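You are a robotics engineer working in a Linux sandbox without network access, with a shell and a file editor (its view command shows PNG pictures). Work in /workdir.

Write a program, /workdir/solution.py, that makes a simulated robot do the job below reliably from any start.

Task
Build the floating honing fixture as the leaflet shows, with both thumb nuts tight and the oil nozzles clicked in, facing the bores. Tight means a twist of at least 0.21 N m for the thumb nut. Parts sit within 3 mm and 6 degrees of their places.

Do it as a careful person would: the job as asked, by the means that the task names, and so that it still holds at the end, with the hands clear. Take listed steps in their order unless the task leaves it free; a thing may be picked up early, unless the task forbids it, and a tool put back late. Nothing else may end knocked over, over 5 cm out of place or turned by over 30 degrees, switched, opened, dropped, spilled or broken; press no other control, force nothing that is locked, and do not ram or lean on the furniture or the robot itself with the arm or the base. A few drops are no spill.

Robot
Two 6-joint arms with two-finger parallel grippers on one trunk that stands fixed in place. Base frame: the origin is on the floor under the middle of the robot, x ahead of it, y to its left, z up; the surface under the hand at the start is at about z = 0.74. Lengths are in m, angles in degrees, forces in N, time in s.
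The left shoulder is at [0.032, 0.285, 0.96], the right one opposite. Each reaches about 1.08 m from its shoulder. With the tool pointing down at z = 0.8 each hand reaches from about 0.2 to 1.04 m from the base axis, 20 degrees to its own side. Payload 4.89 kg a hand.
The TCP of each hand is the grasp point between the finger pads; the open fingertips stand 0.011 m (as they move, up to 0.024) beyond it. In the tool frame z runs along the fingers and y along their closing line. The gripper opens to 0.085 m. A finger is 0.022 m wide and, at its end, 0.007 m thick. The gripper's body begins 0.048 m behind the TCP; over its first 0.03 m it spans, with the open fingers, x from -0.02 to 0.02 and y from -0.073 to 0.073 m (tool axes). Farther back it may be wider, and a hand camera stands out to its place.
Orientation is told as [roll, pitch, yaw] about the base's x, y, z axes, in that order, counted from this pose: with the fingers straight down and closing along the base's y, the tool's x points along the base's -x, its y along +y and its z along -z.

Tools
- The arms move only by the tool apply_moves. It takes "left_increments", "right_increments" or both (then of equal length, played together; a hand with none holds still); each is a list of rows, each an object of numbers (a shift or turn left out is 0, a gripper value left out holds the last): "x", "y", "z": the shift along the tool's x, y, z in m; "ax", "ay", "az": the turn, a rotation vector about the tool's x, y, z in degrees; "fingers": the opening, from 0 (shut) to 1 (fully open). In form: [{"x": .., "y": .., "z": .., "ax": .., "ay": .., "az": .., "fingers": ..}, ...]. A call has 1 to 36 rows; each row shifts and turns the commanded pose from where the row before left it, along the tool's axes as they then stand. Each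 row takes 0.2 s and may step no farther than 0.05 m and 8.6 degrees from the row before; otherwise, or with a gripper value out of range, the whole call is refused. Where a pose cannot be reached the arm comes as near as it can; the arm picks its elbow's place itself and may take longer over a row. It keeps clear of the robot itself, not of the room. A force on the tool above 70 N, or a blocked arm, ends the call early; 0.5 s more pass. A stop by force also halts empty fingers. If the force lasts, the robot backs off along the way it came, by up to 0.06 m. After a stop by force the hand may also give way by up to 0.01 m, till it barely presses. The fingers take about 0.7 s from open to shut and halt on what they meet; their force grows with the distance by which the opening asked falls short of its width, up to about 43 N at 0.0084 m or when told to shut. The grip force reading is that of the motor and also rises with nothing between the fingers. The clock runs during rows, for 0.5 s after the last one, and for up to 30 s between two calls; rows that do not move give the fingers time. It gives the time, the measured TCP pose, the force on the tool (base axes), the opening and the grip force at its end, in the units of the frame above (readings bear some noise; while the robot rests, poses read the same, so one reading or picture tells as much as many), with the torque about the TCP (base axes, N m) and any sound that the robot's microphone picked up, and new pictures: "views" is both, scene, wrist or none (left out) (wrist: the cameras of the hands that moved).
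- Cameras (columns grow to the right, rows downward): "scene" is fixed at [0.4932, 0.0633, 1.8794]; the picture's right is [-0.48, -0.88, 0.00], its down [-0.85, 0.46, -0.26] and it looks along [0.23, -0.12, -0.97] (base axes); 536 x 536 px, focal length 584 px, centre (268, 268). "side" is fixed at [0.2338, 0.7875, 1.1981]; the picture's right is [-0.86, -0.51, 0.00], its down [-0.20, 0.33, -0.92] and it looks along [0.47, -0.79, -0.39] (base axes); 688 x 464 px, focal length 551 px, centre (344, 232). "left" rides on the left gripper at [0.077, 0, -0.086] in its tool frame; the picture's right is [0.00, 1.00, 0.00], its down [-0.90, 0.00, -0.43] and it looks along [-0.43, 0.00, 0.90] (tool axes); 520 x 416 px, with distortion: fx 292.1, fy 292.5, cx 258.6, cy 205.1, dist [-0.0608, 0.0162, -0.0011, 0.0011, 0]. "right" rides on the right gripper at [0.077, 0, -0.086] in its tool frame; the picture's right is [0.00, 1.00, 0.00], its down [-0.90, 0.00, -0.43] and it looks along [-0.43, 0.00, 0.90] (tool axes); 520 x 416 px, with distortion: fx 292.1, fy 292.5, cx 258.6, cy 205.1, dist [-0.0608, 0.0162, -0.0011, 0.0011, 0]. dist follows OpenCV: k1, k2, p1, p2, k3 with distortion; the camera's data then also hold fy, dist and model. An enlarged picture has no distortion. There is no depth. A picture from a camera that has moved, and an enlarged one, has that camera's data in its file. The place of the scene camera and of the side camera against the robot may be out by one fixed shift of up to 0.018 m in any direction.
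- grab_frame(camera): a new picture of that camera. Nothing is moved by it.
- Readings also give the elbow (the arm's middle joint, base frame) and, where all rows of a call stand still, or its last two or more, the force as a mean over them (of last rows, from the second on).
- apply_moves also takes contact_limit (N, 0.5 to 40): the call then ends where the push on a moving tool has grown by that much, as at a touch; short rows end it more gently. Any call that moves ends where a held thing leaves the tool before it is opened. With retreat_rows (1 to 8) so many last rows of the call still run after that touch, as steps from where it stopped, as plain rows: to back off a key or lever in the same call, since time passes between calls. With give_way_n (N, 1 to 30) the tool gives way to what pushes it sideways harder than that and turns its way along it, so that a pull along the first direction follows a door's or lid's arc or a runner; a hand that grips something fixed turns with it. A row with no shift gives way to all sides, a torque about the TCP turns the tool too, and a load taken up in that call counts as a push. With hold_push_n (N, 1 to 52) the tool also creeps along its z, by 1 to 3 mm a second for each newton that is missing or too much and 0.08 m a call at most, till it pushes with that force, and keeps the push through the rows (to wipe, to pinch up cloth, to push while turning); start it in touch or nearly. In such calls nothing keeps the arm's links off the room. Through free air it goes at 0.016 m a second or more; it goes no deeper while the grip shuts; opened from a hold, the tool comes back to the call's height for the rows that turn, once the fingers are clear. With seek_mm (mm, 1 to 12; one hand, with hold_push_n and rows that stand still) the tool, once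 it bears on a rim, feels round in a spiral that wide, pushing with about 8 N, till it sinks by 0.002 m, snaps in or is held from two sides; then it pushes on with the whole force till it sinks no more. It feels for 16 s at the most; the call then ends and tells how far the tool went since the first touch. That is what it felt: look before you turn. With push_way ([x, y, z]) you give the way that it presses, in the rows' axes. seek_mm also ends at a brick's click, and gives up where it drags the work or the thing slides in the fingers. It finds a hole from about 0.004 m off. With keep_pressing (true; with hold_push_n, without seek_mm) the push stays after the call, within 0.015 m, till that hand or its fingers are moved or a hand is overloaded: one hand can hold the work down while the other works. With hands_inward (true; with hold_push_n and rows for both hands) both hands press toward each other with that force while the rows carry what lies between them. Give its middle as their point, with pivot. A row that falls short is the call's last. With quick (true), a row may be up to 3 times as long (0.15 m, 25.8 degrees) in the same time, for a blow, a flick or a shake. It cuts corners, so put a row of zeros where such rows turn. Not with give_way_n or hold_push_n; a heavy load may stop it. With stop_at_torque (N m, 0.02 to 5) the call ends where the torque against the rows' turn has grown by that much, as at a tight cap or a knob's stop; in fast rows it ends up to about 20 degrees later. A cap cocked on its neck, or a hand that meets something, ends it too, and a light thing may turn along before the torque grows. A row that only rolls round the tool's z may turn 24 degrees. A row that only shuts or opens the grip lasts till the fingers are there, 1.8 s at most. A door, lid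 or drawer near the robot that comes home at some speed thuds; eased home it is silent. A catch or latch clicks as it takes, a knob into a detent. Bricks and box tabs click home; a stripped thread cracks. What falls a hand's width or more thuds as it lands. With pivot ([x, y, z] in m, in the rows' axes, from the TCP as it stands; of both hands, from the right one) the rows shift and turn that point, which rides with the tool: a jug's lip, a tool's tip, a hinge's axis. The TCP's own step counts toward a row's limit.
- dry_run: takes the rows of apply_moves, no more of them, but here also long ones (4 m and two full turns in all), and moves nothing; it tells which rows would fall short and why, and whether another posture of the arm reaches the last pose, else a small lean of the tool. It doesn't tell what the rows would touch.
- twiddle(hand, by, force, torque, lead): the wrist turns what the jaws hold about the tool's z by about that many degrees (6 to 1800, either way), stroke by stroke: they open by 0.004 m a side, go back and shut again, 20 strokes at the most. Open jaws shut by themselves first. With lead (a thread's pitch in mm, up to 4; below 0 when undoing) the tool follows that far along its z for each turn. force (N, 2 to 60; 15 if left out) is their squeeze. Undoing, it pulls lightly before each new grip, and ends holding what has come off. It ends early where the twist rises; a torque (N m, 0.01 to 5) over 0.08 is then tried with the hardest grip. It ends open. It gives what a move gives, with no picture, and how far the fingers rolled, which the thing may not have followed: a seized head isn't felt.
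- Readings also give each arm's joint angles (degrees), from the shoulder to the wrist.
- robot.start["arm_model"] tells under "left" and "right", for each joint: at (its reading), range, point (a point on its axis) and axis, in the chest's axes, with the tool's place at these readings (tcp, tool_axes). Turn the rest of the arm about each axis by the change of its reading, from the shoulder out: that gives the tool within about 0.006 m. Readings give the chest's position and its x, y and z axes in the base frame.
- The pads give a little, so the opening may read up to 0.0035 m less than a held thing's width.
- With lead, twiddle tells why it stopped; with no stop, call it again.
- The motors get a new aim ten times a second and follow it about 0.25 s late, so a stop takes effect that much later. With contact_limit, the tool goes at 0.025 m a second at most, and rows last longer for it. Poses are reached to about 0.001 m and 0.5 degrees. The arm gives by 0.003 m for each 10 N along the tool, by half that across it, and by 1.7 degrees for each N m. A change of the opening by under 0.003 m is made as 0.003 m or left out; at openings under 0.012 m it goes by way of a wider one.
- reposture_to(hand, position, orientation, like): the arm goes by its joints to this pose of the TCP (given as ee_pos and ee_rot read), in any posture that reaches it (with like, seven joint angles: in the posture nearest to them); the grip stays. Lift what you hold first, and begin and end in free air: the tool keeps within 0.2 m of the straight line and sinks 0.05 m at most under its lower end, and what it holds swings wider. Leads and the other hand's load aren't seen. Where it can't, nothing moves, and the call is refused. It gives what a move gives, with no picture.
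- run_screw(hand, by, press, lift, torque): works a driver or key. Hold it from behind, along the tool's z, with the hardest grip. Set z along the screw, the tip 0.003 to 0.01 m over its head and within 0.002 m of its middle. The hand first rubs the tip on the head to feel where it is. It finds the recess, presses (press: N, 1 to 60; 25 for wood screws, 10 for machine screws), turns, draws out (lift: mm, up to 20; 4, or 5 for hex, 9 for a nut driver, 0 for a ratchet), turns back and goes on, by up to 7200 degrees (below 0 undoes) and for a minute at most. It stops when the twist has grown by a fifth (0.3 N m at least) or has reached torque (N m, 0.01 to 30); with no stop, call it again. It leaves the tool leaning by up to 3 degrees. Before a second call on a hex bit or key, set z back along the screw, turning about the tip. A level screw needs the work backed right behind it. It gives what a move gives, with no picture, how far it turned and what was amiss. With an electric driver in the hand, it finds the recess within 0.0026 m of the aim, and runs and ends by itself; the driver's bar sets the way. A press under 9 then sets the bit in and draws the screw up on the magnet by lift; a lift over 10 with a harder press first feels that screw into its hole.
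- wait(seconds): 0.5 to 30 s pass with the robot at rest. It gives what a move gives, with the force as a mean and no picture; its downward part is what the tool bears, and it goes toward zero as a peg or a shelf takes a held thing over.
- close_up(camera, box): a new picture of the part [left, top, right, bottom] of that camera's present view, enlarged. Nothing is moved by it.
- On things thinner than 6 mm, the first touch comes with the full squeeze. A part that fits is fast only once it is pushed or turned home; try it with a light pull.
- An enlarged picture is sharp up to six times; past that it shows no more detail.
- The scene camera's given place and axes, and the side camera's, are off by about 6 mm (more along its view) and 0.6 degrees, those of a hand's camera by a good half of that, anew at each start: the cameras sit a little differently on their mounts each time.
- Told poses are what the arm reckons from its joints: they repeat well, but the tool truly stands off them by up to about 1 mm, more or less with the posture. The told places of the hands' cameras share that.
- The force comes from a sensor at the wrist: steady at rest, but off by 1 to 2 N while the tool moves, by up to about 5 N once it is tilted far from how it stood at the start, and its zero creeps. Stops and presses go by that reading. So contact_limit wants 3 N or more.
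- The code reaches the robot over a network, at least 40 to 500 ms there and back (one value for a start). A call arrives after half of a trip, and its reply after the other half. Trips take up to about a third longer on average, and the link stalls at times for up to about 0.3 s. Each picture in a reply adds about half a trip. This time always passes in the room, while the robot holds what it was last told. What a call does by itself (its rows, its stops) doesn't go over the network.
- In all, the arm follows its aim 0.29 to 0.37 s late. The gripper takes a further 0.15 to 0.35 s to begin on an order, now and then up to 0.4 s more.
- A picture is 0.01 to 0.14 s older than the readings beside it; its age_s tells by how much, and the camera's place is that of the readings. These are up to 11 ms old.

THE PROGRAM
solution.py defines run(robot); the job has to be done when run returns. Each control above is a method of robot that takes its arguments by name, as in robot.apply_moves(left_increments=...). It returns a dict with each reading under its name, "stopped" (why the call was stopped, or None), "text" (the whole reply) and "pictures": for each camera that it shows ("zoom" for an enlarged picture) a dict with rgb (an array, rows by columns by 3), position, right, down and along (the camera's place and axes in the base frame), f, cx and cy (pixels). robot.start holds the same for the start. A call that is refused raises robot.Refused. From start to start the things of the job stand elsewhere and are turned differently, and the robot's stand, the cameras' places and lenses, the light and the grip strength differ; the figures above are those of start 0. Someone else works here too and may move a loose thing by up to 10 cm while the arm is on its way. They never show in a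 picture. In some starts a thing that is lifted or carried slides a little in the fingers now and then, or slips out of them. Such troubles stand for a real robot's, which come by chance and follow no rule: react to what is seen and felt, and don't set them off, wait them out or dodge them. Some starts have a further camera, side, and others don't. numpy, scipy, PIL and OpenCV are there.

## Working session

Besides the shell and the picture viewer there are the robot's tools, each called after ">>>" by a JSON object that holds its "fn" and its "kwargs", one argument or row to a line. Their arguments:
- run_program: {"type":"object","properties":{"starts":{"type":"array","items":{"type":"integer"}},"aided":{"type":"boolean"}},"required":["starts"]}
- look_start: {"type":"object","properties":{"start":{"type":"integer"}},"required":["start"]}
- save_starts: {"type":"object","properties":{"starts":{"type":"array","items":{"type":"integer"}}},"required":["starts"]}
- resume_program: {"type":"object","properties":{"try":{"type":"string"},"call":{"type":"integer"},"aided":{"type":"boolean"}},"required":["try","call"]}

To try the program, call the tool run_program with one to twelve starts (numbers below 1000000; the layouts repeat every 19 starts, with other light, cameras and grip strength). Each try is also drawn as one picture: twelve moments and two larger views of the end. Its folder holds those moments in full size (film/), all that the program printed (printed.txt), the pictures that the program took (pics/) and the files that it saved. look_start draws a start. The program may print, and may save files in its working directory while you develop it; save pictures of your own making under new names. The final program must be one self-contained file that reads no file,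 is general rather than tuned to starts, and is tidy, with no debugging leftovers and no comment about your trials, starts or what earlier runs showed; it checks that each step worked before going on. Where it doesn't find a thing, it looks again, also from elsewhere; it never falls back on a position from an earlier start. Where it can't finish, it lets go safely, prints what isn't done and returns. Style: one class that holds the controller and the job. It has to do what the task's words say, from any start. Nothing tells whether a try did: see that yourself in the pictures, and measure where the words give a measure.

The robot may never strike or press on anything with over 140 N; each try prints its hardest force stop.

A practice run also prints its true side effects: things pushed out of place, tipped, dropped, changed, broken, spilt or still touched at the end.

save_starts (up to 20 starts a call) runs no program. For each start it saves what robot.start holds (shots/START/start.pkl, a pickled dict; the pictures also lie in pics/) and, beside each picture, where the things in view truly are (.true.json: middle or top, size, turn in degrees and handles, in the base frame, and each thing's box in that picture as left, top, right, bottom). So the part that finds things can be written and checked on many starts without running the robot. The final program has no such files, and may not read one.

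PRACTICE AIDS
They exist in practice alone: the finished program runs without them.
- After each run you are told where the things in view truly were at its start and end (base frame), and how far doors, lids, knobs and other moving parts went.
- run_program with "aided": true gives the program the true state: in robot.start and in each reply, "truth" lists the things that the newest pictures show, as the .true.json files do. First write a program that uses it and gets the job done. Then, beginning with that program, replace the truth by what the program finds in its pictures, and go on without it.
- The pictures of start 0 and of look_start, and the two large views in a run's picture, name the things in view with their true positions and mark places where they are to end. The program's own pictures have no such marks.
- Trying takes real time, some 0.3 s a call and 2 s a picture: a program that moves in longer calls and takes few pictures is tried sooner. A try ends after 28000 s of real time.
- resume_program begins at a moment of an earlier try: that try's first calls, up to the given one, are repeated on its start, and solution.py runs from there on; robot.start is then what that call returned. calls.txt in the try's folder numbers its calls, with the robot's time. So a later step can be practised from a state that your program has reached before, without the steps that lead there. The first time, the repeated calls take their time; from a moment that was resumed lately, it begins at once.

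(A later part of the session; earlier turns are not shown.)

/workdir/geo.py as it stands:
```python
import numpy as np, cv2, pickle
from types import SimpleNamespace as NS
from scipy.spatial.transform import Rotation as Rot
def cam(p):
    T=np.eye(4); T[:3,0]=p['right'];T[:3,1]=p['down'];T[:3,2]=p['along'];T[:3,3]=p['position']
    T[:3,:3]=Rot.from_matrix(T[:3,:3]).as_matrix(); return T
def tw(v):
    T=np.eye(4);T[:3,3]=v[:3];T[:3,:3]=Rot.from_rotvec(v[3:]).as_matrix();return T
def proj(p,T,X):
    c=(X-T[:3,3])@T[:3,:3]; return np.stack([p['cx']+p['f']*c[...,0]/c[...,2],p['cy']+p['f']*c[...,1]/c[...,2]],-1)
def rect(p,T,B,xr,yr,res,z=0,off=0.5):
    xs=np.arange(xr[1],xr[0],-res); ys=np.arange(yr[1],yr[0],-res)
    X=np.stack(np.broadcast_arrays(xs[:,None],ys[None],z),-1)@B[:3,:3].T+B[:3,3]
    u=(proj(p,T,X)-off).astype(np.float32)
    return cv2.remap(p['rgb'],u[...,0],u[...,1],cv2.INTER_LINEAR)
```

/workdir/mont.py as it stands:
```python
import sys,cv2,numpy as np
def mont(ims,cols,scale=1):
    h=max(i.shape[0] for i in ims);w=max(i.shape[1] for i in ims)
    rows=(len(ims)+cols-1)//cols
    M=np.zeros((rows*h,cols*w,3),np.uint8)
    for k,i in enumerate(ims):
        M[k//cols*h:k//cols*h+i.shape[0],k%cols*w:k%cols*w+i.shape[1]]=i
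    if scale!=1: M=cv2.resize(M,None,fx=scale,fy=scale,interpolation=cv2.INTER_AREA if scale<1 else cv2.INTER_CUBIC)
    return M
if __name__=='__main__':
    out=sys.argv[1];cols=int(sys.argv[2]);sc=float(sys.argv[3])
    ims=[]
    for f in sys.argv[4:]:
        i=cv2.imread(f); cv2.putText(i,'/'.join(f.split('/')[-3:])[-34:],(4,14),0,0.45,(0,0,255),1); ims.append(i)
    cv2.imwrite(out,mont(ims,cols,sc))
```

View /workdir/v/a.png

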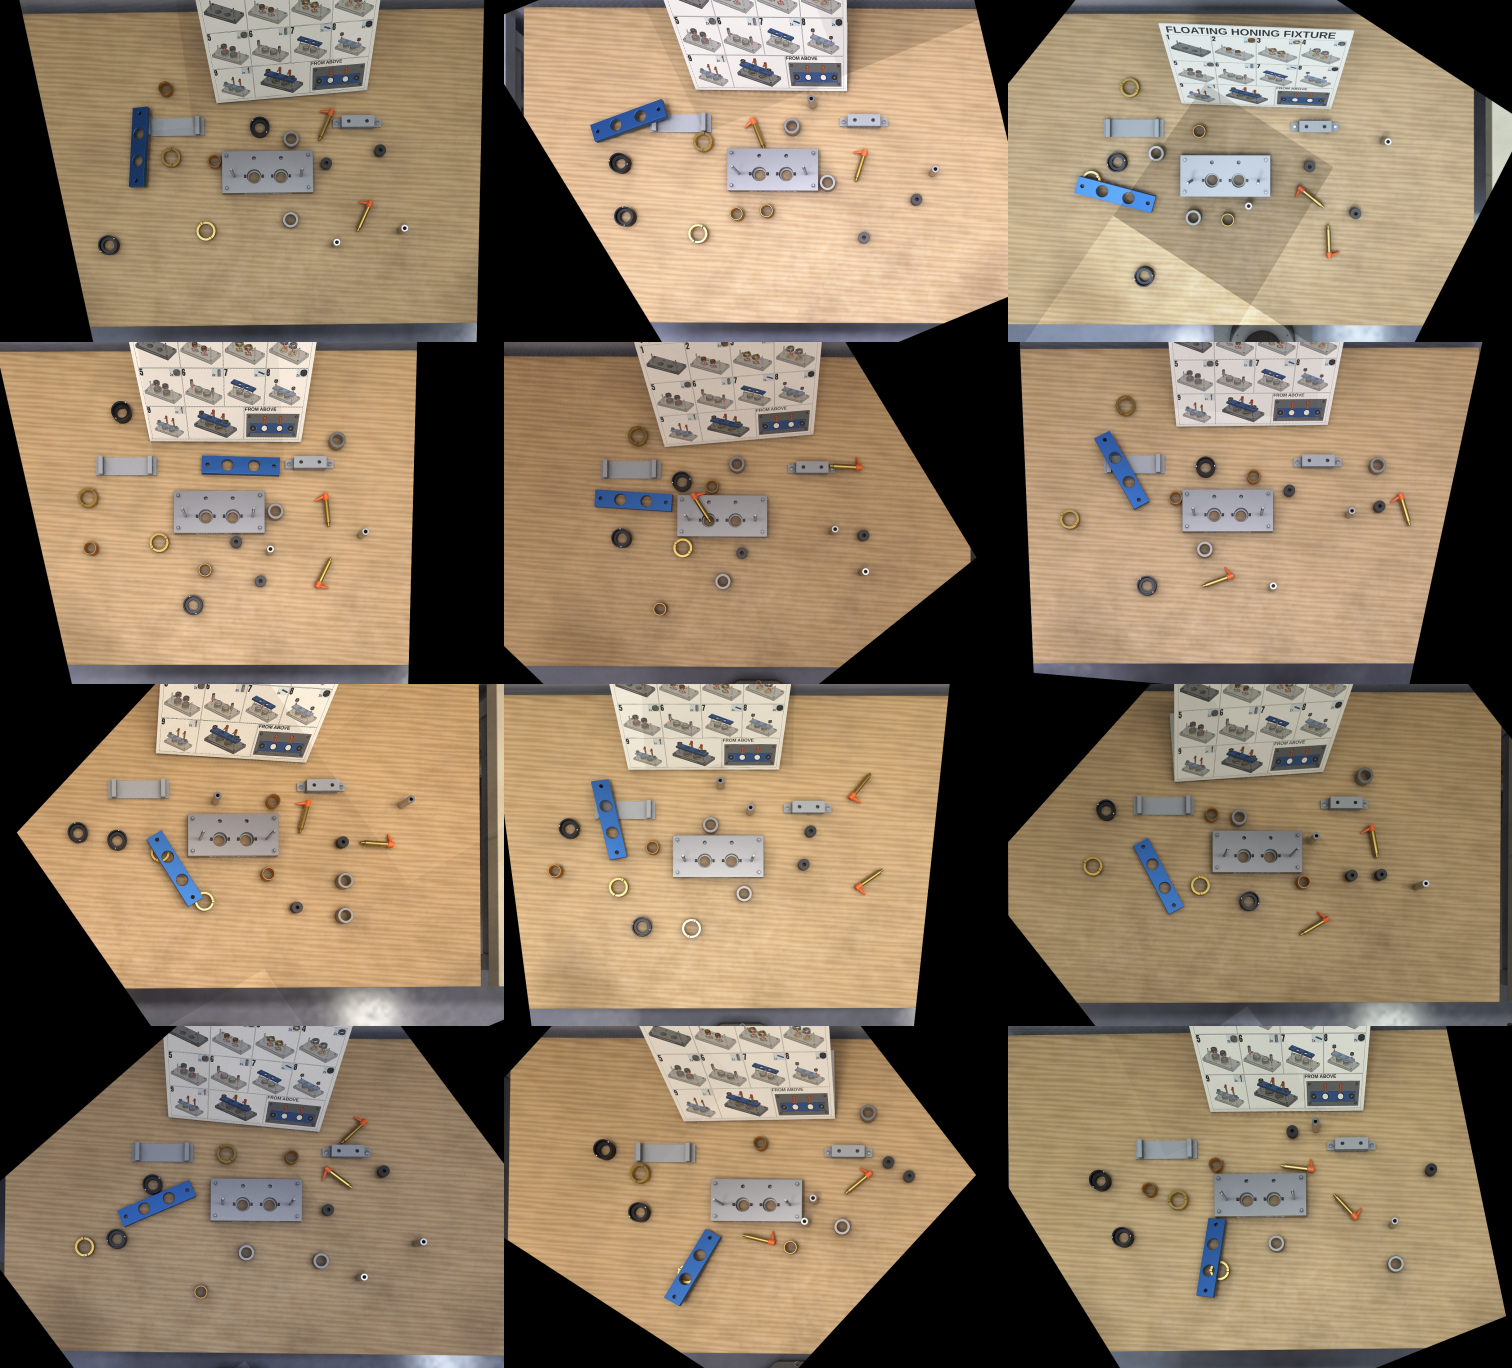

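View /workdir/v/b.png

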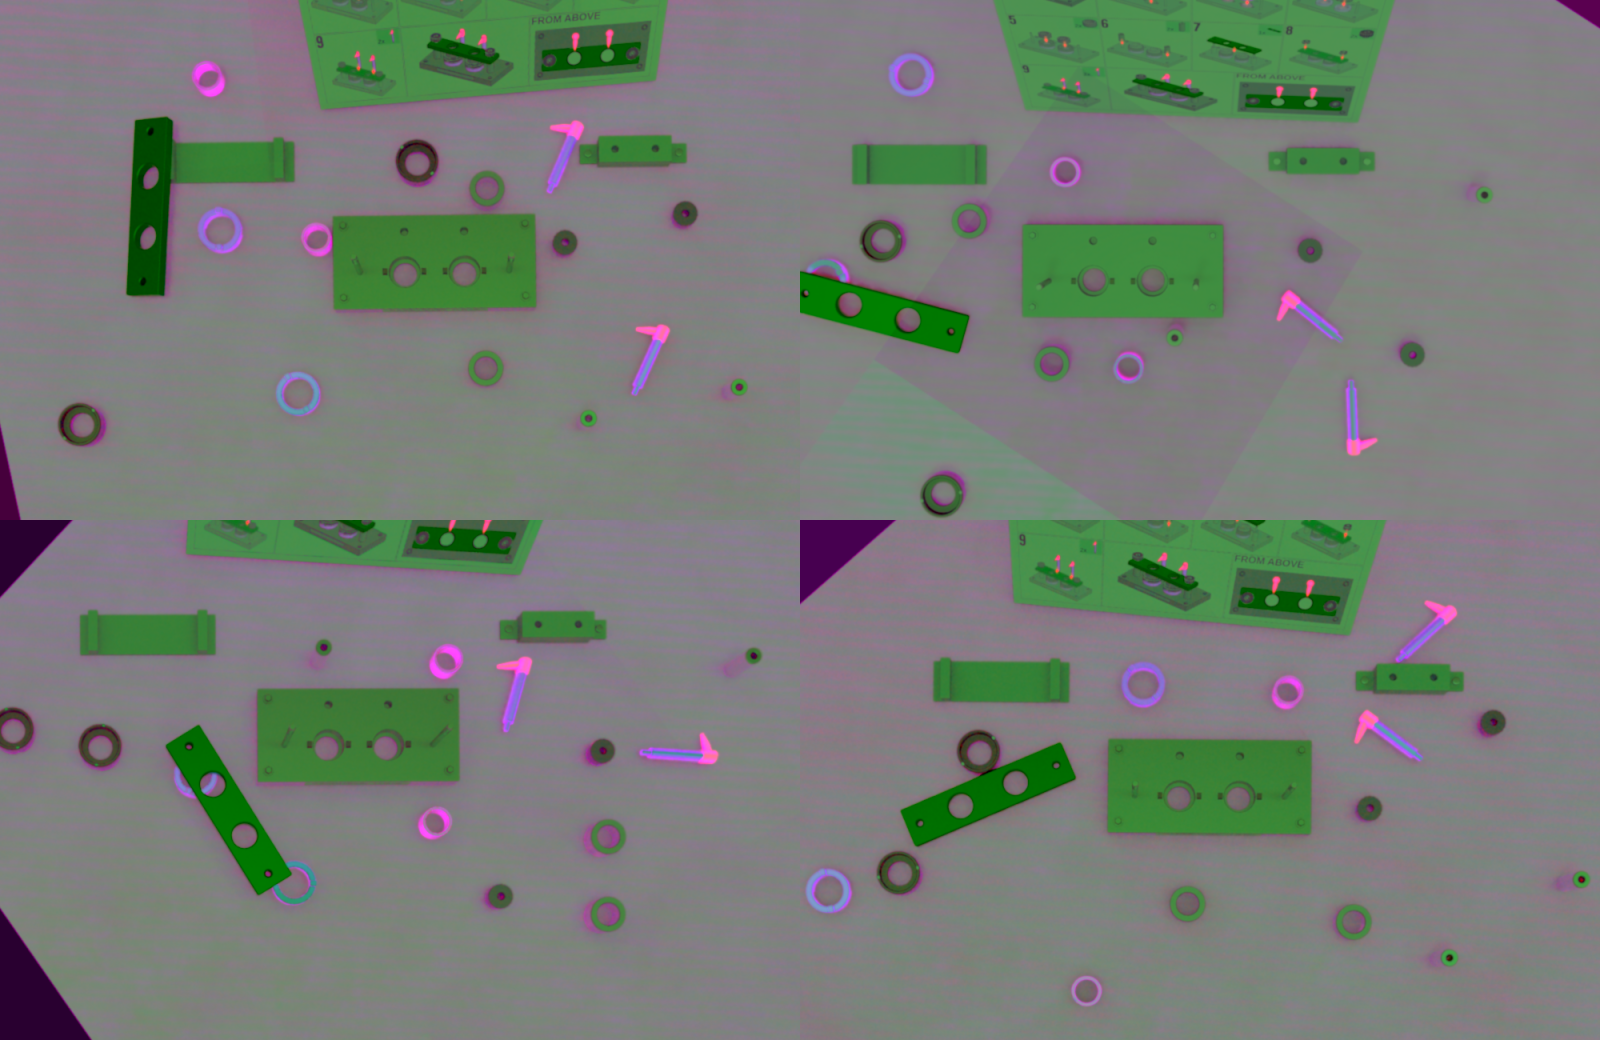

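```bash
cd /workdir; cat > t4.py <<'E'
from geo import *
from mont import mont
from scipy.optimize import least_squares
p=dict(position=[ 0.4224, -0.0038,  1.7835],right=[ 0.0296, -0.9996,  0.    ],down=[-0.9309, -0.0276, -0.3643],along=[ 0.3642,  0.0108, -0.9313],f=1187.0,cx=231.6,cy=574.6)
T=cam(p); uv=(np.array([(776,835),(1472,837),(823,1277),(1411,1278)])-750)/1.4
def r(v):
    B=tw(np.array([v[0],v[1],0.742,0,0,v[2]])); w,h,l=v[3:]
    X=np.array([[h*np.sin(l),w/2,h*np.cos(l)],[h*np.sin(l),-w/2,h*np.cos(l)],[0,w/2,0],[0,-w/2,0]])@B[:3,:3].T+B[:3,3]
    return (proj(p,T,X)-uv).ravel()
s=least_squares(r,[1.05,0,0,0.4,0.3,0.5]); print(s.x,np.degrees(s.x[5]),s.fun.round(1))
def tri(p,uv,z):
    T=cam(p); d=T[:3,:3]@[(uv[0]-p['cx'])/p['f'],(uv[1]-p['cy'])/p['f'],1]; return ((T[:3,3]+d*(z-T[2,3])/d[2])*1e3).round(1)
q=dict(p,f=1854.7,cx=730.3,cy=361.8)
print('rest plate',[tri(q,(np.array(u)-[0,750])/1.4,0.743) for u in [(315,939),(689,950),(301,1038),(686,1047)]])
print('bars',[tri(q,(np.array(u)-[0,750])/1.4,0.756) for u in [(333,926),(360,927),(319,1025),(347,1026),(637,934),(661,935),(628,1033),(654,1034)]])
q=dict(p,f=1648.7,cx=-214.4,cy=351.4)
print('holder top',[tri(q,np.array(u)/1.4,0.756) for u in [(164,232),(345,237),(163,286),(348,291)]],'bottom',[tri(q,np.array(u)/1.4,0.74) for u in [(160,304),(342,309)]])
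print('tabs',[tri(q,np.array(u)/1.4,0.743) for u in [(116,251),(116,292),(383,258),(385,300)]])
q=dict(p,f=1978.4,cx=225.1,cy=260.9)
print('plate',[tri(q,(np.array(u)-[750,0])/1.4,0.758) for u in [(810,241),(1432,258),(791,511),(1435,529)]])
print('studs',[tri(q,(np.array(u)-[750,0])/1.4,z) for u in [(870,342),(1365,356)] for z in (0.82,0.83)])
L=pickle.load(open('runs/004_start10/log.pkl','rb')); C=np.load('C10.npy')
for i,uv in ((1,[(535-520,226),(1033-520,227)]),(3,[(1197-1040,5)]),(7,[(963-520,474-416)])):
    T=cam(L[i])@C; pp=dict(L[i],position=T[:3,3],right=T[:3,0],down=T[:3,1],along=T[:3,2])
    print([tri(pp,u,z) for u in uv for z in (0.826,0.83)])
B=tw(np.array([0.638,0.171,0.759,0,0,np.radians(-28+90)]))
best=None
for sg in (1,):
    B2=B@tw(np.array([0,0,0,np.radians(7*sg),0,0]))
    I=[rect(L[i],cam(L[i])@C,B@tw(np.array([0,0,0,np.radians(7*sg),0,0])),(-0.03,0.03),(-0.115,0.115),0.0002,z=0.006)[:,:,::-1] for sg in (1,-1) for i in (19,)]
cv2.imwrite('v/a.png',mont(I,1))
E
python3 t4.py
```

```text
[ 1.04455106 -0.01567194  0.02775779  0.42343177  0.30136701  0.53645331] 30.736510577776865 [ 0.4  0.4  0.3 -0.4 -0.5  0.  -0.4 -0. ]
rest plate [array([973.8, 332.4, 743. ]), array([973.2, 163. , 743. ]), array([924.1, 332.2, 743. ]), array([924.8, 160.6, 743. ])]
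bars [array([973.7, 321. , 756. ]), array([973.5, 308.8, 756. ]), array([924.4, 320.9, 756. ]), array([924.3, 308.5, 756. ]), array([973.7, 184.7, 756. ]), array([973.5, 174. , 756. ]), array([924.5, 184.6, 756. ]), array([924.4, 173.1, 756. ])]
holder top [array([ 970.6, -219.8,  756. ]), array([ 970.4, -310. ,  756. ]), array([ 940.5, -218. ,  756. ]), array([ 940.4, -309.3,  756. ])] bottom [array([ 938.4, -219.3,  740. ]), array([ 938.4, -310.4,  740. ])]
tabs [array([ 966. , -197.8,  743. ]), array([ 943., -197.,  743.]), array([ 966. , -332.2,  743. ]), array([ 942.5, -331.3,  743. ])]
plate [array([874.3, 112.9, 758. ]), array([ 874.3, -138.6,  758. ]), array([759.3, 113. , 758. ]), array([ 759.4, -137.6,  758. ])]
studs [array([806.3,  80.7, 820. ]), array([802.4,  79.9, 830. ]), array([ 806.2, -104.6,  820. ]), array([ 802.2, -103.6,  830. ])]
[array([809.4, -90. , 826. ]), array([808.1, -88. , 830. ]), array([809.7,  90.6, 826. ]), array([808.3,  88.6, 830. ])]
[array([809.7, -92.1, 826. ]), array([809.2, -91.6, 830. ])]
[array([811.1, -91.7, 826. ]), array([812.3, -91.2, 830. ])]
```

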